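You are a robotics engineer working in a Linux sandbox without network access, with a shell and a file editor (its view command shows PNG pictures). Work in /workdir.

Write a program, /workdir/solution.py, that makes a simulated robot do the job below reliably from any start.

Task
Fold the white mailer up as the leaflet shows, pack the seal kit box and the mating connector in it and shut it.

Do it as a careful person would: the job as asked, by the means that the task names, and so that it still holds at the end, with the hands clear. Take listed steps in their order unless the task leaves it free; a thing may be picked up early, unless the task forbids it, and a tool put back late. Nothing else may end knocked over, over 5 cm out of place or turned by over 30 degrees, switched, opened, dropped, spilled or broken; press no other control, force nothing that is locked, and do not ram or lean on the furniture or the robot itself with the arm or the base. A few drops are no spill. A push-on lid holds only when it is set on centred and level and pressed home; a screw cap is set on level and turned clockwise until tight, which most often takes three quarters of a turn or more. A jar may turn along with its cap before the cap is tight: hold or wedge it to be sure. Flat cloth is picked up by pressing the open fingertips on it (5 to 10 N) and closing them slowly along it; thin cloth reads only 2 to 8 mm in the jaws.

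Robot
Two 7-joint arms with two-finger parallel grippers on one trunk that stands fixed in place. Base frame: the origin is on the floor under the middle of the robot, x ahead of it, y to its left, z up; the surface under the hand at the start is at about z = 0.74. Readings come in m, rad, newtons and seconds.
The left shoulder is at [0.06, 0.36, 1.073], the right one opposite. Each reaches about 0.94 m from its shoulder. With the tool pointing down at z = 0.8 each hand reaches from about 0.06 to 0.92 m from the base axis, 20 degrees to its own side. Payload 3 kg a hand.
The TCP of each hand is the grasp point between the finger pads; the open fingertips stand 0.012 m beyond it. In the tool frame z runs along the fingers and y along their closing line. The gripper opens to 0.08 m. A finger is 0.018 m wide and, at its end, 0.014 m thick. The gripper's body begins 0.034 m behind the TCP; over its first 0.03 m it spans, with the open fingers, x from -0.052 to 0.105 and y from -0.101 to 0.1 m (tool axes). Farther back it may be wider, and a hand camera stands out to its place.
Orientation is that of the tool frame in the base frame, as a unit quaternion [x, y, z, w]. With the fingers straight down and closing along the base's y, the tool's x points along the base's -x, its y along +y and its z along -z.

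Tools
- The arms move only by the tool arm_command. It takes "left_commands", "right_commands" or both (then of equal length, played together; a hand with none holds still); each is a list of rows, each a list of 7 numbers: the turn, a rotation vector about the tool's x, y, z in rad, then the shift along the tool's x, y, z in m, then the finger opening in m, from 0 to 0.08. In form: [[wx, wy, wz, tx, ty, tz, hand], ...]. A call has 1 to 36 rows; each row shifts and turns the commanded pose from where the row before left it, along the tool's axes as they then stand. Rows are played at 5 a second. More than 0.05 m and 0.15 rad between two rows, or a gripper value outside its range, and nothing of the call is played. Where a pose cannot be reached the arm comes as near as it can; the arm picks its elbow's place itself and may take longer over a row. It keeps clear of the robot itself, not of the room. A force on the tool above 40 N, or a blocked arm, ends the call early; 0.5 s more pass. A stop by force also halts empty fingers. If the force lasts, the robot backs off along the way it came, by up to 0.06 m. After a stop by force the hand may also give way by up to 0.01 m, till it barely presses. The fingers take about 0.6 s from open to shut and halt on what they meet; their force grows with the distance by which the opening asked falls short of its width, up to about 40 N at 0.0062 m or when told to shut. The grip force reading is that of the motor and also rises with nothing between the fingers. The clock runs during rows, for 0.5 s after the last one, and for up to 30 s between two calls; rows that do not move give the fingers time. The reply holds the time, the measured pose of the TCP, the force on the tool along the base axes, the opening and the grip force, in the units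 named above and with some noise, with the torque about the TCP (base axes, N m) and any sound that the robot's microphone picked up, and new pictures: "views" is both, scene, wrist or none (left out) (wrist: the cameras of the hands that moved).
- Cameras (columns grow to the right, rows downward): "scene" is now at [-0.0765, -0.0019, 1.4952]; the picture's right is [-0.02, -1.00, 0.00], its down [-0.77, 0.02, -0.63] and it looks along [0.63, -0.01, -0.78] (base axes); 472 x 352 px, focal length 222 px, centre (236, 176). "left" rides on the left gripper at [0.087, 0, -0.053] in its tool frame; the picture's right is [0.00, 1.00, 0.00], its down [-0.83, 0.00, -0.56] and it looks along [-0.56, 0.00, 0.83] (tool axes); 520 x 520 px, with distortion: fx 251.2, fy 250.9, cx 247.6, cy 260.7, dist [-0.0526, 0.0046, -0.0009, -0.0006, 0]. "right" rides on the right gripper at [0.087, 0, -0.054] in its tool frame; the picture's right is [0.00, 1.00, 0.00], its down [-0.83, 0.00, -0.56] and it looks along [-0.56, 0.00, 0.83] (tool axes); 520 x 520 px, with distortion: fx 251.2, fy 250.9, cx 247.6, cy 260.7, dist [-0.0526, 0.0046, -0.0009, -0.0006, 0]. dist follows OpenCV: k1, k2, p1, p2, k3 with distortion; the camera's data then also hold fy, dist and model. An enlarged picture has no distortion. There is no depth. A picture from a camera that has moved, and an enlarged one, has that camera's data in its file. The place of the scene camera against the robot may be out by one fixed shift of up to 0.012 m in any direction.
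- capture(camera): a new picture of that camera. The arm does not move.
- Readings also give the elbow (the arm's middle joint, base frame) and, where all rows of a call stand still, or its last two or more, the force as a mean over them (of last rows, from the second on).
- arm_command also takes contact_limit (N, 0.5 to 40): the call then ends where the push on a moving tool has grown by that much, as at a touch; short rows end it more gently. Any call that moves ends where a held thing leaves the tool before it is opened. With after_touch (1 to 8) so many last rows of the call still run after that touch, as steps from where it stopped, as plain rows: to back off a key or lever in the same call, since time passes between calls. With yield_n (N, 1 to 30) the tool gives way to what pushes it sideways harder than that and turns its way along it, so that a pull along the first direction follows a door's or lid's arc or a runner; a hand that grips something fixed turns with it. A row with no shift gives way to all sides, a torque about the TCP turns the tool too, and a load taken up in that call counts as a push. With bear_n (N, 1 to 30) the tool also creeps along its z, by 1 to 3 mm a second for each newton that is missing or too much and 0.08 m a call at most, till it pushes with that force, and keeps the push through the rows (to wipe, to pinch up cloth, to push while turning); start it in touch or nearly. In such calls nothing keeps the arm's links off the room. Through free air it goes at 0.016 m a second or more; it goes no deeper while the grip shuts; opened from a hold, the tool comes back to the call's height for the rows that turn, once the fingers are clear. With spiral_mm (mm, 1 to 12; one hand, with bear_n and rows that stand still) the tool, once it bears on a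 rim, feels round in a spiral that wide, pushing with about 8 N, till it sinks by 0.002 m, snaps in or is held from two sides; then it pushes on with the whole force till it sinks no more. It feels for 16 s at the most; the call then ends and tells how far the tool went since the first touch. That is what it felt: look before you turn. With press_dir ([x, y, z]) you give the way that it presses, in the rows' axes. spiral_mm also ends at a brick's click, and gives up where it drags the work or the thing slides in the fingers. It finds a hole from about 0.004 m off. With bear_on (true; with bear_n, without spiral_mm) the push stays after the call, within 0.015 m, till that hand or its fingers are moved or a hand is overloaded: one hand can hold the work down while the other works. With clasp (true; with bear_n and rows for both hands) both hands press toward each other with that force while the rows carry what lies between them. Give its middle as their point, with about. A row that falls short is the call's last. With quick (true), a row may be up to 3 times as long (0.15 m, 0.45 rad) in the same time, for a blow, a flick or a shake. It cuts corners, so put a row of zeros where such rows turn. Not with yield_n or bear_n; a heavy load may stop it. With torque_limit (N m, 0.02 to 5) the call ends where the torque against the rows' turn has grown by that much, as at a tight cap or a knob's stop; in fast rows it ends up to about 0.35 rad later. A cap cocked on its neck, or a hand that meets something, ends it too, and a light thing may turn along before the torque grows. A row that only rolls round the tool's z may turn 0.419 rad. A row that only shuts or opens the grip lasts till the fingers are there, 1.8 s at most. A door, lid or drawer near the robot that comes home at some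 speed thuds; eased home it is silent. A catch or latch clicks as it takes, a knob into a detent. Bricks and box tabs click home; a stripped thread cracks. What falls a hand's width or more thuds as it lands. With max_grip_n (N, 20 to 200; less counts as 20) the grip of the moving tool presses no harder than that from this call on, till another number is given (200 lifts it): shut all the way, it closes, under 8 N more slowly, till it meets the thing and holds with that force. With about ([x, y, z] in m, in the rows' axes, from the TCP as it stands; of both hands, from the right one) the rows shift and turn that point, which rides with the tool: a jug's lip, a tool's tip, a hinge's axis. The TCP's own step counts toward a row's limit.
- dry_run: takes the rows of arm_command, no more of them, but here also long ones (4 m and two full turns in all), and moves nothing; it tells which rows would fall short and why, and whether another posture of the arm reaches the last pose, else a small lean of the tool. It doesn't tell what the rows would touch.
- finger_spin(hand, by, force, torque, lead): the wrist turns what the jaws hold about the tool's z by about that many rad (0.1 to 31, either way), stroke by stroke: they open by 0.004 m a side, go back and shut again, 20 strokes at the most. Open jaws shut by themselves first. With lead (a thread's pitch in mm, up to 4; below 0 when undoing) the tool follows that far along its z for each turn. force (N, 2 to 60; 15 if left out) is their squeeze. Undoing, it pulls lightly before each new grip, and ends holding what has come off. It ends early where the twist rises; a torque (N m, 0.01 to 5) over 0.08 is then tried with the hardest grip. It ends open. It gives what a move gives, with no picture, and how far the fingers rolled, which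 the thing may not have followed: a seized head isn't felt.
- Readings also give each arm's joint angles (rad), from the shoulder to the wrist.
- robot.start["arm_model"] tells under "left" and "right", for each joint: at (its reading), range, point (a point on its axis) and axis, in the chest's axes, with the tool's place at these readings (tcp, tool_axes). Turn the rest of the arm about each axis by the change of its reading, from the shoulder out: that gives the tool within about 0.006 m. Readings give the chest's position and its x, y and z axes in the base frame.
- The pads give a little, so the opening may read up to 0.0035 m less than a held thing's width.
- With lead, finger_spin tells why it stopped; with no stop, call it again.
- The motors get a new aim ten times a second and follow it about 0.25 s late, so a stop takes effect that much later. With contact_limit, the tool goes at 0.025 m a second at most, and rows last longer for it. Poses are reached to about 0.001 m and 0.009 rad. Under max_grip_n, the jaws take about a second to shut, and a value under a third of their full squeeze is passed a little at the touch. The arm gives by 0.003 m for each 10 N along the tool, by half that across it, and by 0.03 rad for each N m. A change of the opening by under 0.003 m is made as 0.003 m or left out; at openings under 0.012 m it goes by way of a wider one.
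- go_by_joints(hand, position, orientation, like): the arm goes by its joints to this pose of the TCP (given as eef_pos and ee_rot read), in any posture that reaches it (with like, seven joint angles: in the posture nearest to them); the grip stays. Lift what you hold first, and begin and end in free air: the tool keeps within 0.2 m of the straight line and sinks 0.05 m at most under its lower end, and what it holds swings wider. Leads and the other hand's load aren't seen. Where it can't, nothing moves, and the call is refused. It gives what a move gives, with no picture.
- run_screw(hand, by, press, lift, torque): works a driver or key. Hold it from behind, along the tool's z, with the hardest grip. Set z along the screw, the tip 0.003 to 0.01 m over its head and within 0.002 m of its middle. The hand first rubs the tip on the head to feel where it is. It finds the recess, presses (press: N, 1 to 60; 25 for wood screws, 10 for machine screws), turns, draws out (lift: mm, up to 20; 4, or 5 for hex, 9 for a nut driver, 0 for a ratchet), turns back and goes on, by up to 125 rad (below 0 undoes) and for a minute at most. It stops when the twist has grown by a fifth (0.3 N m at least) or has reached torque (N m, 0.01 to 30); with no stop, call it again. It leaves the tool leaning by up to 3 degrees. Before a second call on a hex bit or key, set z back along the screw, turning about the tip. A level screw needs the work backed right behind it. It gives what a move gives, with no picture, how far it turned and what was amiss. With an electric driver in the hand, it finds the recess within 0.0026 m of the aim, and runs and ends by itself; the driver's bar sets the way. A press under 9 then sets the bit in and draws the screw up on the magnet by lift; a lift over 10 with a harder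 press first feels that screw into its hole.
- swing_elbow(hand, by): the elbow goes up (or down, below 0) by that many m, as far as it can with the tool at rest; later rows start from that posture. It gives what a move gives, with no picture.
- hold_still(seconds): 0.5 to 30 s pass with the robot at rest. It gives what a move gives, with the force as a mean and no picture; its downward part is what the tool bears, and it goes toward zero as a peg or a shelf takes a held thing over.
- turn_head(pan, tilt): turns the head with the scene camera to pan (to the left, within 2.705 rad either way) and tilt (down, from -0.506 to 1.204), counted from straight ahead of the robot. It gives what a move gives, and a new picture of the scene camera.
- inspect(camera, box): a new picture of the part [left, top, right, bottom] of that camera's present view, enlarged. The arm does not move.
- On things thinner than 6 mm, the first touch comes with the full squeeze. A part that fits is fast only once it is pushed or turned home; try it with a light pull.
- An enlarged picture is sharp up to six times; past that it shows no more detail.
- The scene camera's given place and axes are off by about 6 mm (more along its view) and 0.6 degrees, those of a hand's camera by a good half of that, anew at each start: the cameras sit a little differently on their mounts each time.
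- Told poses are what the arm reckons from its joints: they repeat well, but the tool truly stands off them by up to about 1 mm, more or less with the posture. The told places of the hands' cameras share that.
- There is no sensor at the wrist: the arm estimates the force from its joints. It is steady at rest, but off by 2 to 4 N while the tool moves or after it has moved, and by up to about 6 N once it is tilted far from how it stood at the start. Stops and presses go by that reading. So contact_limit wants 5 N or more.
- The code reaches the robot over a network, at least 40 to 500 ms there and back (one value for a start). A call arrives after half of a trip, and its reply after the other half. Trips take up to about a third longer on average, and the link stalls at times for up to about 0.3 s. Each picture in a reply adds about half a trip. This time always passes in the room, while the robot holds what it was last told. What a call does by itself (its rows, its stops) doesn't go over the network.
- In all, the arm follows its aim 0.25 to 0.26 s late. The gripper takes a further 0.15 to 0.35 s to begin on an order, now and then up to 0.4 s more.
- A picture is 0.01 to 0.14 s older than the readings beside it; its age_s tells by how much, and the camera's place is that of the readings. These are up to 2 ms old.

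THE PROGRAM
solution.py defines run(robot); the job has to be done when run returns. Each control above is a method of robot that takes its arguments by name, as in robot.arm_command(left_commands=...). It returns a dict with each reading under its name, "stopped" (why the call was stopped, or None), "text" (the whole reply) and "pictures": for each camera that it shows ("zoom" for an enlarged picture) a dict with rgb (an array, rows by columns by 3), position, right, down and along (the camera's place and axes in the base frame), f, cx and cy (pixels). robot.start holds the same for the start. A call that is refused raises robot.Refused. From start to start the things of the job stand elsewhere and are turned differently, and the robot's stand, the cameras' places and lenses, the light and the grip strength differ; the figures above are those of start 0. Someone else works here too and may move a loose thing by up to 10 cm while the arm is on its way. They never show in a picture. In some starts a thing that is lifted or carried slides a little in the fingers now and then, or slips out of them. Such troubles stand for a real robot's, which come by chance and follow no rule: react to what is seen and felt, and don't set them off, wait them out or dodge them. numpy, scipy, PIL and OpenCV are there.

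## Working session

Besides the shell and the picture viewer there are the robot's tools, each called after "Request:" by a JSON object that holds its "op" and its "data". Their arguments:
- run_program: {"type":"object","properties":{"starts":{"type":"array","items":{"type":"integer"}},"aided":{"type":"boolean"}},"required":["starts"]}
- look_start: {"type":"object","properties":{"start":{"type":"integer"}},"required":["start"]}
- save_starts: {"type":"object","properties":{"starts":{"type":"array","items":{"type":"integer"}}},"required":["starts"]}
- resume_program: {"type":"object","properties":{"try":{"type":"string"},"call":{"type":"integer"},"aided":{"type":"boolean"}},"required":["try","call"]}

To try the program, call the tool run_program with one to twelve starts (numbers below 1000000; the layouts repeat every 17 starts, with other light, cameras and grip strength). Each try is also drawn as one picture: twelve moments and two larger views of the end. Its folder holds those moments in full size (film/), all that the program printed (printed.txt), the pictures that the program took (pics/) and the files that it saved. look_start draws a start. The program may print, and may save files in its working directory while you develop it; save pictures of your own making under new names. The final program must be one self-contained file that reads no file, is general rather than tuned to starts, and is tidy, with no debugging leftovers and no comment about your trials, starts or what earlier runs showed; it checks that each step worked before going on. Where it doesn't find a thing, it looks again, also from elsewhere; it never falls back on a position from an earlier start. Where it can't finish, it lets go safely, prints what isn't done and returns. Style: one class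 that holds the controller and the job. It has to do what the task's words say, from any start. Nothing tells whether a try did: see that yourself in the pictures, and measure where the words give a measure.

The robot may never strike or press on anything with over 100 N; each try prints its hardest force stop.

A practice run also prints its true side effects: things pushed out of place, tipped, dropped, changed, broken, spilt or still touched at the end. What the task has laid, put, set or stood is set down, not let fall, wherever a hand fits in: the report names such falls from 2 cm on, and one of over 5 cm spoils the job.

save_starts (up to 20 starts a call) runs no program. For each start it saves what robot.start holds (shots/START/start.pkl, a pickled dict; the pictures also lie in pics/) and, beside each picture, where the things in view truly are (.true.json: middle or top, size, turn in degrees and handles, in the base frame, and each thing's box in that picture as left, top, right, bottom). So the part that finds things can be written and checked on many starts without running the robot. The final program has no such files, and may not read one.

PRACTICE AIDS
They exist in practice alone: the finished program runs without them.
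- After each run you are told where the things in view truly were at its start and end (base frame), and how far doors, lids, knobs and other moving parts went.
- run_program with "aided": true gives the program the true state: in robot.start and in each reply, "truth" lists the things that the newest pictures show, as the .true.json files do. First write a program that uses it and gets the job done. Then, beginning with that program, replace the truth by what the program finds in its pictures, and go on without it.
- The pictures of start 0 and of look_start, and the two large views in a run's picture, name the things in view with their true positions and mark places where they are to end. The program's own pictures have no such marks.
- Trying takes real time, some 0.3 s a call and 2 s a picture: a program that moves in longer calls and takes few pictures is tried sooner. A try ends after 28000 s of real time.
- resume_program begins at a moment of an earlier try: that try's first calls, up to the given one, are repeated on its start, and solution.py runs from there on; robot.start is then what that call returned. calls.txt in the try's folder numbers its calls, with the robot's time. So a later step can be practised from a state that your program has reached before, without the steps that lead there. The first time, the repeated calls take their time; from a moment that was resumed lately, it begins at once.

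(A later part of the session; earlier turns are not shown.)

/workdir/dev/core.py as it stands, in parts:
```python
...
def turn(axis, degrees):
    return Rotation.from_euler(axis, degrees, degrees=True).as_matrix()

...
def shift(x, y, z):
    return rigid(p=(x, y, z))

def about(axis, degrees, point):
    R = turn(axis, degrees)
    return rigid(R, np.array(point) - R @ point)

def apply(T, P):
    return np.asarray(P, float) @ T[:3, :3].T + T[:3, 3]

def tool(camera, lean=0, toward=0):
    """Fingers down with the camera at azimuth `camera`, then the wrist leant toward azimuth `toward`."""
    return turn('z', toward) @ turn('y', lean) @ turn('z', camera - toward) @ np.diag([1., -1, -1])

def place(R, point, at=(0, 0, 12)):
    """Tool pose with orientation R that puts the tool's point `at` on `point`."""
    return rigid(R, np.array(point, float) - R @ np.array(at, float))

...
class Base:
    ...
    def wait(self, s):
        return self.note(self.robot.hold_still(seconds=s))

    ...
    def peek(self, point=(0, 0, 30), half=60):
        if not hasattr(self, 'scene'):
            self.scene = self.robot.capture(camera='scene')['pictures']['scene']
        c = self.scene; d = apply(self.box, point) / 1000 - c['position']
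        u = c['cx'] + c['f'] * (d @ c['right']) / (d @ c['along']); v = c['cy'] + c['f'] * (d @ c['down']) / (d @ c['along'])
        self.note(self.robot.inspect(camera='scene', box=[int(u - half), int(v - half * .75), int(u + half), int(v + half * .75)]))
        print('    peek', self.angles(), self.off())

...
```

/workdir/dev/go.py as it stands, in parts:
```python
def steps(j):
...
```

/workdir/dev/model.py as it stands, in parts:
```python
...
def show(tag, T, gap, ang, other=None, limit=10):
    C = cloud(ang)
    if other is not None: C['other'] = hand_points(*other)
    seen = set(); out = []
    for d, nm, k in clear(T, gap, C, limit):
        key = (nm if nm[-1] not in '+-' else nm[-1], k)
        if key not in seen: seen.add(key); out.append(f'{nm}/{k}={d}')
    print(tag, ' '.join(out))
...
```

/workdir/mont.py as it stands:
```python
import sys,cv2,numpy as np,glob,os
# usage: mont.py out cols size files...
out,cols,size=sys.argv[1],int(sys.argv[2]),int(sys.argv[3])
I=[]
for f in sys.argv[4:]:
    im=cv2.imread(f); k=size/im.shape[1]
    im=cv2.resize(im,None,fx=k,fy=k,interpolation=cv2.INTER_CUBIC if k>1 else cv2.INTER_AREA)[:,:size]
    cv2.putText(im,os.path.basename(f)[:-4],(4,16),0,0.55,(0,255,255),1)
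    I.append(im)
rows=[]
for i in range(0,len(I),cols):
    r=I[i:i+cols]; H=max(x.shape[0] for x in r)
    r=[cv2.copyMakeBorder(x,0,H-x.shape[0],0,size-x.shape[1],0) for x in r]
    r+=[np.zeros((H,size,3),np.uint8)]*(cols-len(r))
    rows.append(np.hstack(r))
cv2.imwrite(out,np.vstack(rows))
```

```bash
cd /workdir && cat dev/steps.py && cat dev/go.py && cat b.sh last.sh
```

```text
WORLD = np.eye(4)
EDGE = (-9, 0, 12)      # the fingertips' edge away from the camera
NEAR = (9, 0, 12)       # the fingertips' edge on the camera's side

PAD = (0, 40, 12)       # the tip of one pad with the jaws wide open

class Job(Base):
    def choose(self, mirror):
        self.mirror = mirror
        self.first, self.second = ('left', 'right') if mirror > 0 else ('right', 'left')

    def locate(self):
        self.note(self.robot.capture(camera='scene'))
        self.box = self.true_box()

    def drag_to(self, goal):
        centre = (0, 50, 0)
        for _ in range(8):
            self.locate()
            here, there = apply(self.box, centre), apply(goal, centre)
            angle = wrap(yaw_of(goal) - yaw_of(self.box))
            print('drag', there - here, angle)
            if abs(angle) < 4 and np.linalg.norm(there - here) < 12: return
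            angle = np.clip(angle * 1.1, -70, 70)
            paths = {}
            for h, side in (('left', 90), ('right', -90)):
                R = tool(side, 16, side)
                def at(t, z):
                    a = side + angle * (t - 0.5)
                    return place(R, here + (there - here) * t * 1.1 + [105 * cos(a), 105 * sin(a), z], NEAR)
                paths[h] = [at(0, 40), at(0, 8), at(0, -0.5), None] + [at(t, -0.5) for t in np.linspace(0, 1, 7)[1:]] + [at(1, 40)]
            self.move({h: [(p[0], 0), p[1]] for h, p in paths.items()}, 200, 40, frame=WORLD)
            self.move({h: p[2:-1] for h, p in paths.items()}, 20, frame=WORLD, tag='drag')
            self.move({h: p[-1:] for h, p in paths.items()}, frame=WORLD)

    def front_wall(self):
        A, B = self.first, self.second
        x = -30
        hold = tool(-90, 47, 90)
        def lifter(angle, radius, lean):
            return place(tool(0, lean, -90), (x, 54 - radius * cos(angle), 0.5 + radius * sin(angle)), PAD)
        self.move({A: [(shift(0, 0, 60) @ lifter(0, 182, 3), 80)], B: [(place(hold, (x, 108, 60), EDGE), 80)]}, 200, 40)
        self.move({A: [shift(0, 0, 8) @ lifter(0, 180, 3)], B: [place(hold, (x, 108, 8), EDGE)]})
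        self.move({A: [lifter(0, 180, 3), None], B: [place(hold, (x, 108, -2.5), EDGE), None]}, 25, tag='hold')
        self.move({A: [lifter(0, 168, 3), None]}, 20, tag='engage')
        self.move({A: [lifter(a, 168 - a / 15, 3 - a / 2) for a in range(3, 37, 3)]}, 50, tag='lift')
        self.move({A: [lifter(a, r, 3 - a / 2) for a, r in ((30, 167), (24, 168), (18, 170), (14, 174), (12, 186))]}, 50, tag='ease')
        self.move({A: [lifter(4.5, 186, 44), lifter(4.2, 160, 44)]}, 50, tag='under')
        self.move({A: [lifter(a, r, lean) for a, r, lean in ((10, 157, 48), (19, 153, 54))]}, 40, tag='raise')
        self.box = self.box @ shift(0, 4, 0)
        def grip(base, wall, lift=0):
            return shift(0, 0, lift) @ about('x', -base, (0, 54, 1.5)) @ about('x', -wall, (0, -54, 1.5)) @ place(tool(0, 90, -90), (x, -54 - 51, 1.5))
        self.move({A: [grip(32, 4), 0, None, None, None]}, 30, tag='grip')
        self.move({B: [place(hold, (x, 108, 15), EDGE), place(hold, (x, 260, 200), EDGE)]}, 150)
        self.move({A: [grip(24, 20), grip(12, 40), grip(0, 58, 1)] + [grip(0, a, 1) for a in range(70, 131, 10)]}, 60, tag='over')
        for a in (133, 136):
            self.move({A: [grip(0, a, 1), None]}, 20, 10, tag='over')
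        self.wait(30)
        self.move({A: [grip(0, a, 1) for a in range(130, 79, -10)]}, 60, tag='back')
        return grip(0, 80, 1)

    def carry(self, hand, held, goal):
        """Slide the mailer to the frame `goal` with the hand that grips it at `held`."""
        start, angle = self.box, wrap(yaw_of(goal) - yaw_of(self.box))
        path = []
        for t in np.linspace(0, 1, 7)[1:]:
            frame = rigid(turn('z', angle * t) @ start[:3, :3], start[:3, 3] + (goal[:3, 3] - start[:3, 3]) * t)
            path.append(self.world(held, frame))
        self.move({hand: path}, 80, 30, frame=WORLD, tag='carry')
        self.box = frame

    def back_wall(self):
        A, B = self.first, self.second
        hold = tool(180, 24, 180)
        def pusher(angle, x=None):
            s = 192
            depth, lean = np.interp(angle, (8, 30), (60, 36)), np.interp(angle, (8, 30, 90, 140), (44, 65, 65, 50))
            clear = np.interp(angle, (0, 45, 90, 140), (15, 16, 10.5, 10))
            return place(tool(-90, lean, 0), (x or depth, 54 + s * cos(angle) + clear * sin(angle), 1.5 + s * sin(angle) - clear * cos(angle)), (0, -40, 12))
        self.move({A: [(place(hold, (-174, 0, 90), NEAR), 80)], B: [(shift(0, 0, 100) @ pusher(8, 100), 80)]}, 200, 40)
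        self.move({A: [place(hold, (-174, 0, 20), NEAR)]})
        self.move({A: [place(hold, (-174, 0, -3), NEAR), None]}, 25, tag='hold')
        self.move({B: [pusher(7.5, 100), pusher(7.5)]}, 80, tag='under')
        for first, last in ((15, 60), (70, 100), (110, 130), (135, 140), (143, 146)):
            self.move({B: [pusher(a) for a in np.linspace(first, last, 4)], A: [None]}, 80, tag='push %d' % last)
        self.peek((0, 0, 60), 70); self.joints()
        self.wait(30)
        self.move({B: [pusher(a) for a in np.linspace(145, 70, 8)]}, 80, tag='back')
        self.move({B: [pusher(70, 160)], A: [place(hold, (-190, 0, 100), NEAR)]}, tag='free')
        self.peek((0, 0, 80), 70)

    def wall_grip(self, wall=88, x=-55, tilt=25, depth=48):
        return about('x', -wall, (0, -54, 1.5)) @ place(turn('z', -tilt) @ tool(180, 90, -90), (x, -54 - depth, 1.5))

    def take_front_wall(self, hand, wall=79):
        self.move({hand: [(shift(0, 0, 60) @ self.wall_grip(wall), 45)]}, 200, 40)
        self.move({hand: [self.wall_grip(wall), 0, None, None, None, self.wall_grip(88), None]}, 60, tag='take')

    def ear(self, hand, end):
        def pusher(angle, radius=40):
            wall = about('x', end * 87, (0, end * 54, 1.5)) @ about('y', -angle, (85, 0, 1.5))
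            point, out = apply(wall, (85 + radius, end * 90, 0)), -wall[:3, 2]
            azimuth = end * np.interp(angle, (0, 45), (15, 0))
            R = tool(azimuth + 180, np.interp(angle, (45, 90), (62, 50)) if end > 0 else 50, azimuth)
            corners = np.array([[x, y, 0] for x in (-9, 9) for y in (-14.3, 14.3)]) @ R.T
            return place(R, point - out * (corners @ out).min())
        start = shift(0, end * 14, 0) @ pusher(0)
        self.move({hand: [(shift(60, 0, 70) @ start, 0), shift(30, 0, 10) @ start, start]}, 150, 40)
        for angles in ((0, 15, 30, 45), (60, 75, 90), (98, 106)):
            self.move({hand: [pusher(a) for a in angles]}, 40, tag='ear')
        self.wait(15)
        self.move({hand: [pusher(a) for a in (90, 70, 50)] + [shift(50, 0, 20) @ pusher(50)]}, 60, tag='free')

    def crease_ear(self, hand, end, first):
        R = tool(-90, 12 if end > 0 else 0, -90)
        corners = np.array([[x, y, 0] for x in (-9, 9) for y in (-14.3, 14.3)]) @ R.T
        def pusher(angle, radius=38):
            wall = about('x', end * (78 if end > 0 else 86), (0, end * 54, 1.5)) @ about('y', -angle, (85, 0, 1.5))
            point, out = apply(wall, (85 + radius, end * 54 + end * (22 if end > 0 else 28), 0)), -wall[:3, 2]
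            nearest = corners[np.argmin(corners @ out)]
            return place(R, point - out * (nearest @ out))
        start = pusher(first - 14)
        self.move({hand: [(shift(10, 0, 70) @ start, 0), start]}, 120, 40)
        self.move({hand: [pusher(a) for a in np.linspace(first, 120, 8)]}, 40, tag='crease')
        self.move({hand: [pusher(a) for a in (130, 138)]}, 40, tag='crease')
        self.move({hand: [pusher(a) for a in (146,)]}, 40, tag='crease')
        self.wait(20)
        self.move({hand: [pusher(a) for a in (130, 110, 90, 72)] + [shift(10, 0, 70) @ pusher(72)]}, 60, tag='free')

    def raise_back_wall(self, hand):
        R = tool(180, 62, 0)
        self.move({hand: [place(R, (175, 40, 150)), place(R, (175, 125, 125)), place(R, (116, 125, 120))]}, 120, 40)
        self.move({hand: [place(R, (116, 58, 125)), None]}, 40, tag='upright')
        self.move({hand: [place(R, (116, 100, 122)), place(R, (175, 100, 122))]}, 40, tag='free')

    def side_wall(self, holder, hand):
        def pusher(fold, over=0, gap=0, lean=45, radius=112, roll=90, y=0):
            panel = about('y', -fold, (88.2, 0, 1.5)) @ about('y', -over, (155, 0, 1.5))
            reach = gap / 2 + 14.3
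            corner = (9, 0, 12) if roll == 0 else (0, reach, 12) if roll == 90 else (9, reach, 12)
            return place(tool(180 + roll, lean, 0), apply(panel, (88.2 + radius, y, 0)), corner), gap
        def jaws(inner, outer):
            d = np.subtract(inner, outer); middle = np.add(inner, outer) / 2
            return place(tool(-90, np.degrees(np.arctan2(d[1], -d[0])), 0), (middle[0], 0, middle[1])), float(np.hypot(*d))
        under = pusher(8, lean=47, radius=120, roll=0, y=-28)[0]
        self.move({holder: [about('x', -20, (0, 54, 0)) @ self.wall_grip(86)], hand: [(shift(35, 0, 60) @ under, 0), shift(35, 0, 5) @ under]}, 120, 40)
        self.move({hand: [shift(25, 0, 0) @ under, under]}, 40, tag='under'); self.peek((100, 0, 40), 60)
        self.move({holder: [self.wall_grip(76)], hand: [pusher(20, radius=116, roll=0, y=-10)]}, 40, tag='down')
        self.move({hand: [pusher(30, roll=0), pusher(40, roll=0), pusher(50, roll=30)]}, 60, tag='raise')
        self.move({hand: [pusher(60, roll=60), pusher(72)]}, 60, tag='raise')
        self.move({hand: [pusher(82), pusher(90)], holder: [None, self.wall_grip(88)]}, 40, tag='up')
        self.move({hand: [pusher(90, 10)]}, 40, tag='up'); self.peek((70, 0, 60), 45)
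        if self.T['right outer wall']['now'] < 60: raise Trouble('side')
        self.move({hand: [pusher(90, 25, 20, 40), pusher(90, 40, 40, 35), pusher(90, 55, 56, 30)]}, 40, tag='over')
        for inner, outer in (((45, 82), (93, 54)), ((42, 68), (90.5, 40)), ((43, 50), (90.2, 32)), ((51.5, 33), (90, 28)), ((66, 28), (90, 27)), ((74, 27), (90, 27))):
            self.move({hand: [jaws(inner, outer)]}, 30, tag='roll', views='both' if inner[0] in (42, 51.5, 74) else None)
        self.move({hand: [(jaws((80, 27), (90, 27))[0], 0), None, None, None, None]}, 30, tag='pinch', views='both')
        self.move({hand: [30, None, None, None]}, tag='open')
        self.move({hand: [shift(0, 0, 60) @ jaws((80, 27), (90, 27))[0]]}, tag='free')
        self.move({hand: [shift(120, 0, 80) @ jaws((80, 27), (90, 27))[0]]}, tag='free')
        self.peek((70, 0, 60), 45)
def steps(j):
    j.choose(1); j.locate()
    j.box = rigid(turn('z', -90), (520, 20, TABLE))
    A, B = j.first, j.second
    j.gap[A] = 0
    j.crease_ear(B, 1, 58)
    j.crease_ear(B, -1, 58)
    j.raise_back_wall(B)
    j.side_wall(A, B)
def run(robot): main(Job(robot), steps)
#!/bin/bash
cd /workdir; cat dev/core.py dev/steps.py dev/go.py > solution.py; python3 -m py_compile solution.py
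#!/bin/bash
# last.sh [cols size lines]: log of the newest run and a montage of its zoom pictures
d=$(ls -td runs/*/ | head -1); echo $d $(date +%T) calls: $(tail -1 $d/calls.txt | cut -c1-60)
grep -v '^\s*$' $d/printed.txt | cut -c1-330 | tail -${3:-70}
f=$(ls $d/pics/*zoom.png 2>/dev/null)
[ -n "$f" ] && python3 mont.py pics/a.png ${1:-3} ${2:-470} $f
```

```bash
cd /workdir && cat dev/model.py && ls runs | tail -8 && cat vis.py mont.py
```

```text
"""Offline geometry: blank kinematics, hand boxes, clearances, simple IK."""
import sys, pickle, numpy as np, cv2
sys.path.insert(0, '/workdir/dev')
from core import *
def _panels():
    P = {'base': (None, None, None, [(-88.2, -54), (88.2, -54), (88.2, 54), (-88.2, 54)]),
         'fw': ('base', (0, -54), (0, -1), [(-85, -54), (85, -54), (85, -118.5), (-85, -118.5)]),
         'bw': ('base', (0, 54), (0, 1), [(-85, 54), (85, 54), (85, 119), (-85, 119)]),
         'lid': ('bw', (0, 119), (0, 1), [(-77.3, 119), (77.3, 119), (77.3, 223.7), (-77.3, 223.7)]),
         'tf': ('lid', (0, 223.7), (0, 1), [(-72, 223.7), (72, 223.7), (72, 259), (66, 275), (50, 281.3), (-50, 281.3), (-66, 275), (-72, 259)])}
    ear = [(85, 116.5), (109.5, 114.5), (134.3, 100.3), (134.3, 60), (130, 56.5), (85, 56.5)]
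    wing = [(77, 121.5), (86, 123), (95, 127), (110, 139), (120, 151), (131.5, 166.5), (131.5, 197), (77, 216.5)]
    for k, s in (('l', -1), ('r', 1)):
        m = lambda pts, t=1: [(s * x, t * y) for x, y in pts]
        P[k + 'fe'] = ('fw', (85 * s, 0), (s, 0), m(ear, -1))
        P[k + 'be'] = ('bw', (85 * s, 0), (s, 0), m(ear))
        P[k + 'lw'] = ('lid', (77 * s, 0), (s, 0), m(wing))
        P[k + 'ow'] = ('base', (88.2 * s, 0), (s, 0), m([(88.2, -55.3), (153.3, -55.3), (153.3, 55.3), (88.2, 55.3)]))
        P[k + 'wt'] = (k + 'ow', (153.3 * s, 0), (s, 0), m([(153.3, -53), (160, -53), (160, 53), (153.3, 53)]))
        P[k + 'iw'] = (k + 'wt', (160 * s, 0), (s, 0), m([(160, -51.5), (222.3, -48.2), (222.3, 48.2), (160, 51.5)]))
    return P
PANELS = _panels()
def frames(ang):
    F = {}
    for k, (par, p, u, poly) in PANELS.items():
        if par is None: F[k] = shift(0, 0, 1.5); continue
        R = Rotation.from_rotvec(np.radians(ang.get(k, 0)) * np.array([u[1], -u[0], 0.])).as_matrix()
        p = np.array([*p, 0.]); F[k] = F[par] @ rigid(R, p - R @ p)
    return F
def _samples(poly, step=3):
    poly = np.array(poly, float); pts = []
    for a, b in zip(poly, np.roll(poly, -1, 0)):
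        pts += list(np.linspace(a, b, int(np.linalg.norm(b - a) / 2) + 2))
    for x in np.arange(poly[:, 0].min(), poly[:, 0].max(), step * 2):
        for y in np.arange(poly[:, 1].min(), poly[:, 1].max(), step * 2):
            if cv2.pointPolygonTest(poly.astype(np.float32), (float(x), float(y)), False) > 0: pts.append((x, y))
    return np.c_[np.array(pts), np.zeros(len(pts))]
SAMPLES = {k: _samples(v[3]) for k, v in PANELS.items()}
def cloud(ang):
    F = frames(ang)
    return {k: apply(F[k], SAMPLES[k]) for k in PANELS}
def boxes(gap):
    g = gap / 2; B = {}
    for n, s in (('+', 1), ('-', -1)):
        for nm, a, b, z0, z1 in (('tip', 0, 14.3, -5.5, 12), ('mid', 3, 21, -16, -5.5), ('root', 3, 26, -34, -16)):
            ys = sorted((s * (g + a), s * (g + b))); B[nm + n] = ((-9, ys[0], z0), (9, ys[1], z1))
    B.update(body=((-20, -100, -107), (20, 100, -34)), blk=((-52, -15, -80), (-20, 15, -43)), cam=((72, -15, -82), (108, 15, -48)),
             brk=((20, -6, -95), (72, 6, -58)), wrist=((-42, -42, -260), (42, 42, -107)))
    return list(B), np.array([v[0] for v in B.values()], float), np.array([v[1] for v in B.values()], float)
def sdist(P, lo, hi):
    d = np.maximum(lo[:, None] - P[None], P[None] - hi[:, None])
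    return np.linalg.norm(np.maximum(d, 0), axis=2) + np.minimum(d.max(2), 0)
def corners(lo, hi):
    return np.array([[[(l, h)[i][0], (l, h)[j][1], (l, h)[k][2]] for i in (0, 1) for j in (0, 1) for k in (0, 1)] for l, h in zip(lo, hi)])
def hand_points(T, gap):
    n, lo, hi = boxes(gap); pts = []
    for l, h in zip(lo, hi):
        g = [np.linspace(l[i], h[i], int((h[i] - l[i]) / 12) + 2) for i in range(3)]
        Q = np.stack(np.meshgrid(*g), -1).reshape(-1, 3); pts.append(Q[((Q == l) | (Q == h)).any(1)])
    return apply(T, np.vstack(pts))
def clear(T, gap, C, limit=12):
    """[(distance, hand part, thing)] for everything nearer than limit."""
    n, lo, hi = boxes(gap); inv = np.linalg.inv(T); out = []
    for k, P in C.items():
        d = sdist(apply(inv, P), lo, hi).min(1) - (0 if k == 'other' else 1.5)
        out += [(round(float(x), 1), nm, k) for x, nm in zip(d, n) if x < limit]
    z = apply(T, corners(lo, hi).reshape(-1, 3))[:, 2].reshape(-1, 8).min(1)
    out += [(round(float(x), 1), nm, 'table') for x, nm in zip(z, n) if x < limit]
    return sorted(out)
def show(tag, T, gap, ang, other=None, limit=10):
    C = cloud(ang)
    if other is not None: C['other'] = hand_points(*other)
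    seen = set(); out = []
    for d, nm, k in clear(T, gap, C, limit):
        key = (nm if nm[-1] not in '+-' else nm[-1], k)
        if key not in seen: seen.add(key); out.append(f'{nm}/{k}={d}')
    print(tag, ' '.join(out))
START = pickle.load(open('/workdir/shots/12/start.pkl', 'rb'))
ARM = START['arm_model']
def fk(h, q):
    m = ARM[h]; T = np.eye(4); pts, axes = [], []
    for p, a, d in zip(1000 * np.array(m['point']) + (0, 0, 1073), np.array(m['axis']), np.array(q) - m['at']):
        pts.append(apply(T, p)); axes.append(T[:3, :3] @ a)
        R = Rotation.from_rotvec(a / np.linalg.norm(a) * d).as_matrix(); T = T @ rigid(R, p - R @ p)
    return T @ rigid(np.array(m['tool_axes']).T, 1000 * np.array(m['tcp']) + (0, 0, 1073)), np.array(pts), np.array(axes)
def ik(h, W, q):
    q = np.array(q, float); lo, hi = np.array(ARM[h]['range']).T
    for _ in range(150):
        T, p, a = fk(h, q)
        e = np.r_[(W[:3, 3] - T[:3, 3]) / 300, Rotation.from_matrix(W[:3, :3] @ T[:3, :3].T).as_rotvec()]
        if np.linalg.norm(e) < 1e-3: break
        J = np.vstack([np.cross(a, T[:3, 3] - p).T / 300, a.T])
        w = 1 / (1 + 0.02 / np.maximum(np.minimum(q - lo, hi - q), 0.01) ** 2); Jw = J * w
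        dq = Jw.T @ np.linalg.solve(Jw @ J.T + 1e-4 * np.eye(6), e)
        q = np.clip(q + dq * min(1, 0.2 / np.abs(dq).max()), lo, hi)
    return q, float(np.linalg.norm(e)), p
024_start12
025_start12
026_start12
027_start12
028_start12
029_start12
030_start12
031_start12
import json,cv2,numpy as np
def load(p):
    c=json.load(open(p+'.json')); c['rgb']=cv2.imread(p+'.png')[:,:,::-1].copy()
    for k in('position','right','down','along'): c[k]=np.array(c[k],float)
    return c
def proj(c,P):
    d=np.asarray(P,float)-c['position']
    z=d@c['along']; x=d@c['right']/z; y=d@c['down']/z
    if c.get('dist') is not None:
        k1,k2,p1,p2,k3=c['dist']; r2=x*x+y*y; g=1+k1*r2+k2*r2**2+k3*r2**3
        x,y=x*g+2*p1*x*y+p2*(r2+2*x*x),y*g+p1*(r2+2*y*y)+2*p2*x*y
    return np.stack([c['cx']+c['f']*x,c['cy']+c.get('fy',c['f'])*y],-1)
def rect(c,O,U,V,ur,vr,s):
    u=np.arange(ur[0],ur[1],1/s); v=np.arange(vr[1],vr[0],-1/s)
    P=np.array(O)+u[None,:,None]*np.array(U)/1000+v[:,None,None]*np.array(V)/1000
    q=proj(c,P).astype(np.float32)-0.5
    return cv2.remap(c['rgb'],q[...,0],q[...,1],cv2.INTER_CUBIC)
def grid(im,ur,vr,s,step):
    im=im.copy(); o=im.copy()
    for u in range(int(np.ceil(ur[0]/step))*step,int(ur[1]),step):
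        x=int((u-ur[0])*s); cv2.line(o,(x,0),(x,im.shape[0]),(255,0,0),1); cv2.putText(im,str(u),(x+2,12),0,0.4,(255,255,0),1)
    for v in range(int(np.ceil(vr[0]/step))*step,int(vr[1]),step):
        y=int((vr[1]-v)*s); cv2.line(o,(0,y),(im.shape[1],y),(255,0,0),1); cv2.putText(im,str(v),(2,y-2),0,0.4,(255,255,0),1)
    return cv2.addWeighted(im,0.7,o,0.3,0)
import sys,cv2,numpy as np,glob,os
# usage: mont.py out cols size files...
out,cols,size=sys.argv[1],int(sys.argv[2]),int(sys.argv[3])
I=[]
for f in sys.argv[4:]:
    im=cv2.imread(f); k=size/im.shape[1]
    im=cv2.resize(im,None,fx=k,fy=k,interpolation=cv2.INTER_CUBIC if k>1 else cv2.INTER_AREA)[:,:size]
    cv2.putText(im,os.path.basename(f)[:-4],(4,16),0,0.55,(0,255,255),1)
    I.append(im)
rows=[]
for i in range(0,len(I),cols):
    r=I[i:i+cols]; H=max(x.shape[0] for x in r)
    r=[cv2.copyMakeBorder(x,0,H-x.shape[0],0,size-x.shape[1],0) for x in r]
    r+=[np.zeros((H,size,3),np.uint8)]*(cols-len(r))
    rows.append(np.hstack(r))
cv2.imwrite(out,np.vstack(rows))
```

```bash
cd /workdir && ls -t pics | head -40; ls runs/031_start12 runs/031_start12/pics; cat shots/12/pics/000_scene.true.json | head -c 5000
```

```text
a.png
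b.png
runs/031_start12:
calls.txt
film
film.png
pics
printed.txt
solution.py

runs/031_start12/pics:
085_scene.json
085_scene.png
088_scene.json
088_scene.png
089_zoom.json
089_zoom.png
099_zoom.json
099_zoom.png
107_zoom.json
107_zoom.png
113_zoom.json
113_zoom.png
{"time_s": 0.0, "things": [{"name": "white mailer", "centre": [0.43, -0.058, 0.741], "size": [0.176, 0.108, 0.003], "yaw": -157.0, "tilt": 0, "foot_top_z": [0.74, 0.743], "box": [250, 161, 289, 201]}, {"name": "seal kit box", "centre": [0.468, 0.414, 0.749], "size": [0.084, 0.048, 0.019], "yaw": -141.0, "tilt": 0, "foot_top_z": [0.74, 0.759], "box": [154, 154, 172, 173]}, {"name": "white mailer inside", "top": [0.432, -0.062, 0.743], "size": [0.132, 0.081], "yaw": -157.0}, {"name": "mating connector", "centre": [0.389, -0.343, 0.75], "size": [0.02, 0.051, 0.021], "yaw": 89.0, "tilt": 0, "foot_top_z": [0.74, 0.761], "box": [337, 186, 344, 199]}, {"name": "white mailer left lid wing", "centre": [0.591, -0.176, 0.741], "handles": [[0.617, -0.176, 0.741]], "moves": "turns", "axis": [0.4, -0.92, 0.0], "pivot": [0.568, -0.184, 0.741], "now": 0.0, "shut_open": [90.0, 0.0], "box": [287, 147, 306, 159]}, {"name": "white mailer tuck flap", "centre": [0.53, -0.29, 0.741], "handles": [[0.539, -0.31, 0.741]], "moves": "turns", "axis": [-0.92, -0.4, 0.0], "pivot": [0.519, -0.264, 0.741], "now": -0.0, "shut_open": [90.0, 0.0], "box": [309, 153, 335, 180]}, {"name": "white mailer lid", "centre": [0.498, -0.216, 0.741], "moves": "turns", "axis": [-0.92, -0.4, 0.0], "pivot": [0.478, -0.168, 0.741], "now": -0.0, "shut_open": [90.0, 0.0], "box": [287, 154, 326, 187]}, {"name": "white mailer left front ear", "centre": [0.497, 0.063, 0.741], "handles": [[0.515, 0.066, 0.741]], "moves": "turns", "axis": [0.4, -0.92, 0.0], "pivot":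 [0.474, 0.055, 0.741], "now": -0.0, "shut_open": [90.0, 0.0], "box": [235, 159, 249, 171]}, {"name": "white mailer left back ear", "centre": [0.564, -0.094, 0.741], "handles": [[0.579, -0.083, 0.741]], "moves": "turns", "axis": [0.4, -0.92, 0.0], "pivot": [0.543, -0.105, 0.741], "now": 0.0, "shut_open": [90.0, 0.0], "box": [270, 151, 285, 161]}, {"name": "white mailer left inner wall", "centre": [0.607, 0.018, 0.741], "handles": [[0.629, 0.027, 0.741]], "moves": "turns", "axis": [0.4, -0.92, 0.0], "pivot": [0.577, 0.005, 0.741], "now": 0.0, "shut_open": [90.0, 0.0], "box": [242, 141, 266, 155]}, {"name": "white mailer back wall", "centre": [0.465, -0.138, 0.741], "moves": "turns", "axis": [-0.92, -0.4, 0.0], "pivot": [0.452, -0.108, 0.741], "now": -0.0, "shut_open": [90.0, 0.0], "box": [273, 158, 304, 193]}, {"name": "white mailer left wall top", "centre": [0.575, 0.004, 0.741], "moves": "turns", "axis": [0.4, -0.92, 0.0], "pivot": [0.571, 0.002, 0.741], "now": 0.0, "shut_open": [90.0, 0.0]}, {"name": "white mailer right lid wing", "centre": [0.406, -0.256, 0.741], "handles": [[0.388, -0.275, 0.741]], "moves": "turns", "axis": [-0.4, 0.92, 0.0], "pivot": [0.427, -0.245, 0.741], "now": 0.0, "shut_open": [90.0, 0.0], "box": [304, 181, 327, 195]}, {"name": "white mailer left outer wall", "centre": [0.542, -0.011, 0.741], "moves": "turns", "axis": [0.4, -0.92, 0.0], "pivot": [0.512, -0.023, 0.741], "now": -0.0, "shut_open": [90.0, 0.0], "box": [245, 150, 273, 167]}, {"name": "white mailer front wall", "centre": [0.396, 0.021, 0.741], "moves": "turns", "axis": [0.92, 0.4, 0.0], "pivot": [0.409, -0.009, 0.741], "now": 0.0, "shut_open": [90.0, 0.0], "box": [236, 167, 264, 204]}, {"name": "white mailer right back ear", "centre": [0.364, -0.18, 0.741], "handles": [[0.346, -0.183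, 0.741]], "moves": "turns", "axis": [-0.4, 0.92, 0.0], "pivot": [0.387, -0.172, 0.741], "now": 0.0, "shut_open": [90.0, 0.0], "box": [290, 189, 306, 203]}]}
```

View /workdir/start0/pics/000_scene.png

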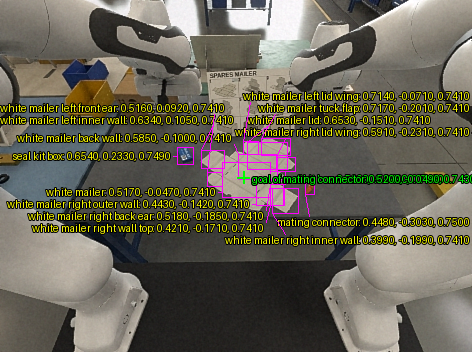

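```bash
cd /workdir && cat > t.py <<'E'
import sys; sys.path.insert(0,'dev')
from model import *
def wall_grip(wall=88, x=-55, tilt=25, depth=48):
    return about('x', -wall, (0, -54, 1.5)) @ place(turn('z', -tilt) @ tool(180, 90, -90), (x, -54 - depth, 1.5))
for end,lean,toward,h,rad in ((1,25,-90,24,40),(1,25,-70,24,40),(-1,0,-90,30,40),(-1,10,0,30,40)):
    R = tool(-90, lean, toward)
    corners = np.array([[x, y, 0] for x in (-9, 9) for y in (-14.3, 14.3)]) @ R.T
    def pusher(angle, radius=rad):
        wall = about('x', end * (78 if end > 0 else 86), (0, end * 54, 1.5)) @ about('y', -angle, (85, 0, 1.5))
        point, out = apply(wall, (85 + radius, end * 54 + end * h, 0)), -wall[:3, 2]
        nearest = corners[np.argmin(corners @ out)]
        return place(R, point - out * (nearest @ out))
    print(end,lean,toward)
    for a in (30,44,58,75,90,110,130,140):
        ang=dict(fw=86,bw=78,lid=0,rfe=58,rbe=58); ang['rbe' if end>0 else 'rfe']=max(a,58)
        show(a,pusher(a),0,ang,other=(wall_grip(),0),limit=8)
E
python3 t.py
```

```text
1 25 -90
30 root+/rbe=-6.3 blk/rlw=-2.0 body/rbe=5.8
44 root+/rbe=-6.7 blk/rlw=5.9
58 mid+/rbe=-6.5
75 mid+/rbe=-6.7
90 mid+/rbe=-5.7
110 mid+/rbe=-0.5
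130 tip+/rbe=2.2 body/other=3.5 brk/fw=6.9
140 body/other=-0.2 tip+/rbe=1.4 brk/fw=4.7
1 25 -70
30 blk/rlw=-2.6 root+/rbe=-1.6
44 root+/rbe=-4.3 blk/rlw=3.9
58 mid+/rbe=-6.1
75 mid+/rbe=-4.6
90 mid+/rbe=-3.4
110 mid+/rbe=-0.1
130 tip+/rbe=1.3 brk/fw=6.6
140 tip+/rbe=0.9 brk/fw=4.5 cam/fw=7.8 cam/rfe=7.8
-1 0 -90
30 root+/rfe=3.9
44 root+/rfe=-1.8
58 mid+/rfe=-4.8
75 mid+/rfe=-5.4
90 mid+/rfe=-6.6
110 mid+/rfe=-3.9
130 mid+/rfe=-1.7
140 mid+/rfe=-0.4 body/other=6.2
-1 10 0
30 
44 root+/rfe=4.6
58 mid+/rfe=-2.9
75 mid+/rfe=-2.2
90 mid+/rfe=-3.2
110 mid+/rfe=-2.3
130 tip+/rfe=0.1
140 tip+/rfe=1.7
```

```bash
cd /workdir && python3 - <<'E'
s=open('dev/steps.py').read()
s=s.replace("R = tool(-90, 12 if end > 0 else 0, -90)","R = tool(-90, 25, -70) if end > 0 else tool(-90, 10, 0)")
s=s.replace("def pusher(angle, radius=38):\n            wall = about('x', end * (78","def pusher(angle, radius=40):\n            wall = about('x', end * (78")
s=s.replace("end * (22 if end > 0 else 28)","end * (24 if end > 0 else 30)")
s=s.replace("start = pusher(first - 14)","start = pusher(first - 26)")
s=s.replace("for a in (146,)]}, 40, tag='crease')\n        self.wait(20)","for a in (143,)]}, 40, tag='crease'); self.peek((50, 0, 40), 45)\n        self.wait(20)")
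s=s.replace("[shift(10, 0, 70) @ pusher(72)]}, 60, tag='free')","[shift(10, 0, 70) @ pusher(72)]}, 60, tag='free'); self.peek((50, 0, 40), 45)")
open('dev/steps.py','w').write(s)
E
./b.sh
```

```text
(no output)
```

Request:
{"op": "resume_program", "data": {"try": "029_start12", "call": 58, "aided": true}}

```text
start 12: the program ran to its end; ended at 330 s after 42 calls; force stops 0; side effects: spares box front is still touched; picture: runs/032_start12/film.png
truly, at the start (base frame, m): white mailer middle [0.43, -0.058, 0.741], turned -157.0 degrees; seal kit box middle [0.468, 0.414, 0.749], turned -141.0 degrees; white mailer inside top [0.432, -0.062, 0.743], turned -157.0 degrees; mating connector middle [0.389, -0.343, 0.75], turned 89.0 degrees; white mailer left lid wing middle [0.591, -0.176, 0.741], turned to 0.0 degrees (shut 90.0, open 0.0); white mailer tuck flap middle [0.53, -0.29, 0.741], turned to -0.0 degrees (shut 90.0, open 0.0); white mailer lid middle [0.498, -0.216, 0.741], turned to -0.0 degrees (shut 90.0, open 0.0); white mailer left front ear middle [0.497, 0.063, 0.741], turned to -0.0 degrees (shut 90.0, open 0.0); white mailer left back ear middle [0.564, -0.094, 0.741], turned to 0.0 degrees (shut 90.0, open 0.0); white mailer left inner wall middle [0.607, 0.018, 0.741], turned to 0.0 degrees (shut 90.0, open 0.0); white mailer back wall middle [0.465, -0.138, 0.741], turned to -0.0 degrees (shut 90.0, open 0.0); white mailer left wall top middle [0.575, 0.004, 0.741], turned to 0.0 degrees (shut 90.0, open 0.0); white mailer right lid wing middle [0.406, -0.256, 0.741], turned to 0.0 degrees (shut 90.0, open 0.0); white mailer left outer wall middle [0.542, -0.011, 0.741], turned to -0.0 degrees (shut 90.0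, open 0.0); white mailer front wall middle [0.396, 0.021, 0.741], turned to 0.0 degrees (shut 90.0, open 0.0); white mailer right back ear middle [0.364, -0.18, 0.741], turned to 0.0 degrees (shut 90.0, open 0.0)
truly, at the end (base frame, m): white mailer middle [0.52, 0.02, 0.742], turned -90.0 degrees; seal kit box middle [0.468, 0.414, 0.749], turned -141.0 degrees; white mailer inside top [0.524, 0.02, 0.743], turned -90.0 degrees; mating connector middle [0.389, -0.343, 0.75], turned 89.0 degrees; white mailer left front ear middle [0.464, 0.129, 0.773], turned to -1.1 degrees (shut 90.0, open 0.0); white mailer front wall middle [0.465, 0.02, 0.774], turned to 87.7 degrees (shut 90.0, open 0.0); white mailer right wall top middle [0.521, -0.112, 0.794], turned to 32.2 degrees (shut 90.0, open 0.0); white mailer left outer wall middle [0.52, 0.141, 0.742], turned to 0.6 degrees (shut 90.0, open 0.0); white mailer right inner wall middle [0.521, -0.085, 0.813], turned to 69.7 degrees (shut 90.0, open 0.0); white mailer left back ear middle [0.583, 0.129, 0.771], turned to -1.2 degrees (shut 90.0, open 0.0); white mailer right outer wall middle [0.521, -0.09, 0.766], turned to 48.3 degrees (shut 90.0, open 0.0); white mailer right lid wing middle [0.606, -0.081, 0.855], turned to 1.4 degrees (shut 90.0, open 0.0); white mailer back wall middle [0.583, 0.02, 0.773], turned to 74.3 degrees (shut 90.0, open 0.0); white mailer right back ear middle [0.56, -0.068, 0.778], turned to 82.4 degrees (shut 90.0, open 0.0); white mailer right front ear middle [0.489, -0.067, 0.774], turned to 84.5 degrees (shut 90.0, open 0.0); white mailer left inner wall middle [0.52, 0.212, 0.743], turned to 0.2 degrees (shut 90.0, open 0.0)
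truly, parts that move: white mailer left lid wing turns from 90 (shut) to 0 (open) degrees: 0 at the start, 0 to 0.2 on the way, 0.2 at the end; white mailer tuck flap turns from 90 (shut) to 0 (open) degrees: -0 at the start, -0 to 1.3 on the way, 1.3 at the end; white mailer lid turns from 90 (shut) to 0 (open) degrees: -0 at the start, -0 to 1.5 on the way, 0.3 at the end; white mailer left front ear turns from 90 (shut) to 0 (open) degrees: -0 at the start, -1.1 to -0 on the way, -1.1 at the end; white mailer left back ear turns from 90 (shut) to 0 (open) degrees: 0 at the start, -1.2 to 0 on the way, -1.2 at the end; white mailer left inner wall turns from 90 (shut) to 0 (open) degrees: 0 at the start, 0 to 0.2 on the way, 0.2 at the end; white mailer back wall turns from 90 (shut) to 0 (open) degrees: -0 at the start, -0 to 92.6 on the way, 74.3 at the end; white mailer left wall top turns from 90 (shut) to 0 (open) degrees: 0 at the start, -0.2 to 0 on the way, -0.2 at the end
```

```bash
cd /workdir && ./last.sh 3 470
```

```text
runs/032_start12/ 17:24:15 calls: 100 330.1 s inspect
[226] crease r: e=[0.2 0.1 0.3] F=[0 0 1] g=0.0 | bw=77.0 fw=87.9 rbe=116.7 rfe=58.9 off(-1,-0,0)
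[227] crease r: e=[-0.2 -0.9 -0.2] F=[ 2  2 -1] g=0.0 | bw=76.4 fw=87.8 rbe=134.4 rfe=58.9 off(-1,0,0)
[228] crease r: e=[-0.3 -0.8 -0.4] F=[ 1  1 -1] g=0.0 | bw=75.6 fw=87.8 rbe=139.2 rfe=58.9 off(-1,0,0)
    peek bw=75.4 fw=87.8 rbe=139.0 rfe=58.9 off(-1,0,0)
[252] free r: e=[-0.3 -0.5 -0.1] F=[-1  1  0] g=0.0 | bw=72.2 fw=87.8 rbe=82.4 rfe=58.9 off(-1,0,0)
    peek bw=72.2 fw=87.8 rbe=82.4 rfe=58.9 off(-1,-0,-0)
[258] crease r: e=[ 0.1 -0.7 -0.1] F=[2 0 0] g=0.0 | bw=72.2 fw=87.7 rbe=82.4 rfe=117.8 off(-2,0,0)
[259] crease r: e=[-0.1 -0.2  0.1] F=[ 0  0 -1] g=0.0 | bw=72.3 fw=87.8 rbe=82.4 rfe=136.7 off(-1,-0,0)
[260] crease r: e=[-0.2 -0.5 -0.6] F=[ 0  0 -2] g=0.0 | bw=72.3 fw=87.9 rbe=82.4 rfe=142.2 off(-1,0,0)
    peek bw=72.3 fw=87.9 rbe=82.4 rfe=142.1 off(-1,-0,-0)
[284] free r: e=[ 0.3 -0.7 -0.1] F=[ 0  0 -2] g=0.0 | bw=72.3 fw=87.9 rbe=82.4 rfe=84.5 off(-1,-1,-0)
    peek bw=72.3 fw=87.8 rbe=82.4 rfe=84.5 off(-1,-0,-0)
[292] upright r: e=[ 0.3 -0.2  0.5] F=[-1  1 -1] g=0.0 | bw=92.6 fw=88.7 rbe=82.4 rfe=84.5 rlw=3.8 off(-1,-1,0) z=0 tilt=1
[295] free r: e=[-0.2  0.6 -0.1] F=[0 1 0] g=0.0 | bw=79.5 fw=87.9 rbe=82.4 rfe=84.5 off(-1,0,0)
[300] under r: e=[2.2 0.6 0.5] F=[ 6  1 -1] g=0.0 | bw=74.1 fw=87.1 rfe=84.5 row=2.2 off(-3,4,0) z=18 tilt=19
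    peek bw=74.1 fw=87.1 rfe=84.5 row=2.2 off(-3,4,0) z=18 tilt=19
[303] down l: e=[-0.2 -0.4  0.3] F=[1 2 1] g=2.8 r: e=[-0.3  0.6  0. ] F=[-1  0 -1] g=0.0 | bw=72.9 fw=76.2 rbe=82.3 rfe=84.5 riw=8.2 row=15.1 rwt=9.0 off(-2,0,1)
[305] raise r: e=[-0.1  0.2  0.2] F=[ 0  1 -1] g=0.0 | bw=72.9 fw=80.5 rbe=82.3 rfe=84.5 riw=6.7 row=42.8 rwt=7.6 off(-1,-1,0) z=4 tilt=4
[308] raise r: e=[0.2 0.7 0.6] F=[2 0 0] g=0.0 | bw=72.9 fw=81.9 rbe=82.3 rfe=84.5 riw=5.6 row=66.0 rwt=6.4 off(-1,-1,0) z=6 tilt=6
[310] up r: e=[-0.2 -0.2  1. ] F=[0 2 0] g=0.0 l: e=[ 0.7 -0.3  0.4] F=[ 2 -2  4] g=2.8 | bw=72.8 fw=88.0 rbe=88.0 rfe=89.0 riw=4.7 row=85.9 rwt=5.3 off(1,0,0)
[311] up r: e=[-0.3 -0.1  0.5] F=[ 0  3 -1] g=0.0 | fw=87.9 rbe=89.5 rfe=89.5 riw=4.6 row=89.9 rwt=5.2 off(0,0,0)
    peek fw=87.9 rbe=89.5 rfe=89.5 riw=4.6 row=89.8 rwt=5.2 off(0,0,0)
[313] over r: e=[-1.1  0.4  1.7] F=[-2  0  4] g=56.3 | bw=72.8 fw=87.7 rbe=91.9 rfe=89.5 riw=13.7 row=90.0 rwt=40.2 off(0,0,0)
[314] roll r: e=[0.4 0.4 0.7] F=[2 1 0] g=56.0 | bw=72.9 fw=87.8 rbe=96.8 rfe=90.1 riw=12.6 row=90.4 rwt=59.7 off(-1,1,0)
[316] roll r: e=[ 0.6 -0.4  1.3] F=[-1  1  1] g=56.2 | bw=73.0 fw=87.8 rbe=97.9 rfe=90.0 riw=28.6 row=90.4 rwt=63.6 off(-1,0,0)
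[317] roll r: e=[-0.4 -0.5  2.1] F=[ 0 -1  4] g=50.2 | bw=73.1 fw=87.7 rbe=97.3 rfe=89.8 riw=55.6 row=90.3 rwt=61.0 off(-0,0,0)
[318] roll r: e=[-0.1  0.1  2.9] F=[0 0 4] g=37.0 | bw=73.0 fw=87.8 rbe=94.1 rfe=90.0 riw=88.2 row=90.4 rwt=53.3 off(-1,0,0)
[320] roll r: e=[-1.   0.1  4. ] F=[-4 -2  5] g=26.2 | bw=73.0 fw=87.8 rbe=89.2 rfe=89.4 riw=106.0 row=89.2 rwt=48.4 off(0,0,0)
[321] roll r: e=[-2.2  0.4  4.8] F=[-3 -3  9] g=21.5 | bw=73.2 fw=87.6 rbe=89.4 rfe=89.5 riw=114.3 row=89.6 rwt=46.0 off(1,0,0)
[324] pinch r: e=[-0.4  0.1  3.1] F=[-2  1  4] g=9.4 | bw=73.8 fw=87.7 rbe=90.0 rfe=90.0 riw=124.2 row=90.5 rwt=53.4 off(0,0,0)
[326] open r: e=[-3.5  0.1  5.7] F=[-6  0  2] g=31.1 | bw=74.3 fw=87.6 rbe=89.3 rfe=89.5 riw=114.5 row=89.5 rwt=40.1 off(2,0,0)
[328] free r: e=[-0.2 -0.5  1.5] F=[ 0  0 -1] g=30.4 | bw=74.3 fw=87.7 rbe=82.4 rfe=84.7 riw=69.9 row=51.5 rwt=32.5 off(-0,0,0)
[330] free r: e=[-0.6  0.5  1.1] F=[-1 -1 -1] g=30.4 | bw=74.3 fw=87.7 rbe=82.4 rfe=84.5 riw=69.7 row=48.3 rwt=32.2 off(-0,0,0)
    peek bw=74.3 fw=87.7 rbe=82.4 rfe=84.5 riw=69.7 row=48.3 rwt=32.2 off(-0,0,0)
```

```bash
cd /workdir && ls runs/032_start12/pics/*.png; cat runs/032_start12/calls.txt | tail -45 | cut -c1-60 | paste - - - ; python3 mont.py pics/a.png 4 390 runs/032_start12/pics/*_right.png runs/032_start12/pics/*_left.png
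```

```text
runs/032_start12/pics/085_scene.png
runs/032_start12/pics/090_scene.png
runs/032_start12/pics/091_zoom.png
runs/032_start12/pics/095_zoom.png
runs/032_start12/pics/100_zoom.png
runs/032_start12/pics/104_zoom.png
runs/032_start12/pics/111_zoom.png
runs/032_start12/pics/117_zoom.png
runs/032_start12/pics/121_right.png
runs/032_start12/pics/121_scene.png
runs/032_start12/pics/123_right.png
runs/032_start12/pics/123_scene.png
runs/032_start12/pics/125_right.png
runs/032_start12/pics/125_scene.png
runs/032_start12/pics/126_right.png
runs/032_start12/pics/126_scene.png
runs/032_start12/pics/130_zoom.png
56 200.5 s arm_command	57 216.2 s hold_still	58 218.8 s arm_command
59 219.0 s capture	60 223.2 s arm_command	61 225.9 s arm_command
62 227.1 s arm_command	63 227.9 s arm_command	64 228.1 s capture
65 228.4 s inspect	66 249.2 s hold_still	67 252.5 s arm_command
68 252.7 s inspect	69 254.9 s arm_command	70 257.6 s arm_command
71 258.7 s arm_command	72 259.6 s arm_command	73 259.8 s inspect
74 280.6 s hold_still	75 283.9 s arm_command	76 284.1 s inspect
77 288.9 s arm_command	78 291.6 s arm_command	79 295.1 s arm_command
80 297.9 s arm_command	81 299.9 s arm_command	82 300.1 s inspect
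83 302.6 s arm_command	84 305.1 s arm_command	85 307.8 s arm_command
86 309.9 s arm_command	87 310.8 s arm_command	88 310.9 s inspect
89 313.0 s arm_command	90 314.5 s arm_command	91 315.8 s arm_command
92 317.3 s arm_command	93 318.4 s arm_command	94 319.7 s arm_command
95 321.1 s arm_command	96 324.0 s arm_command	97 326.5 s arm_command
98 327.8 s arm_command	99 329.9 s arm_command	100 330.1 s inspect[ WARN:0@0.049] global loadsave.cpp:275 findDecoder imread_('runs/032_start12/pics/*_left.png'): can't open/read file: check file path/integrity
Traceback (most recent call last):
  File "/workdir/mont.py", line 6, in <module>
    im=cv2.imread(f); k=size/im.shape[1]
                             ^^^^^^^^
AttributeError: 'NoneType' object has no attribute 'shape'
```

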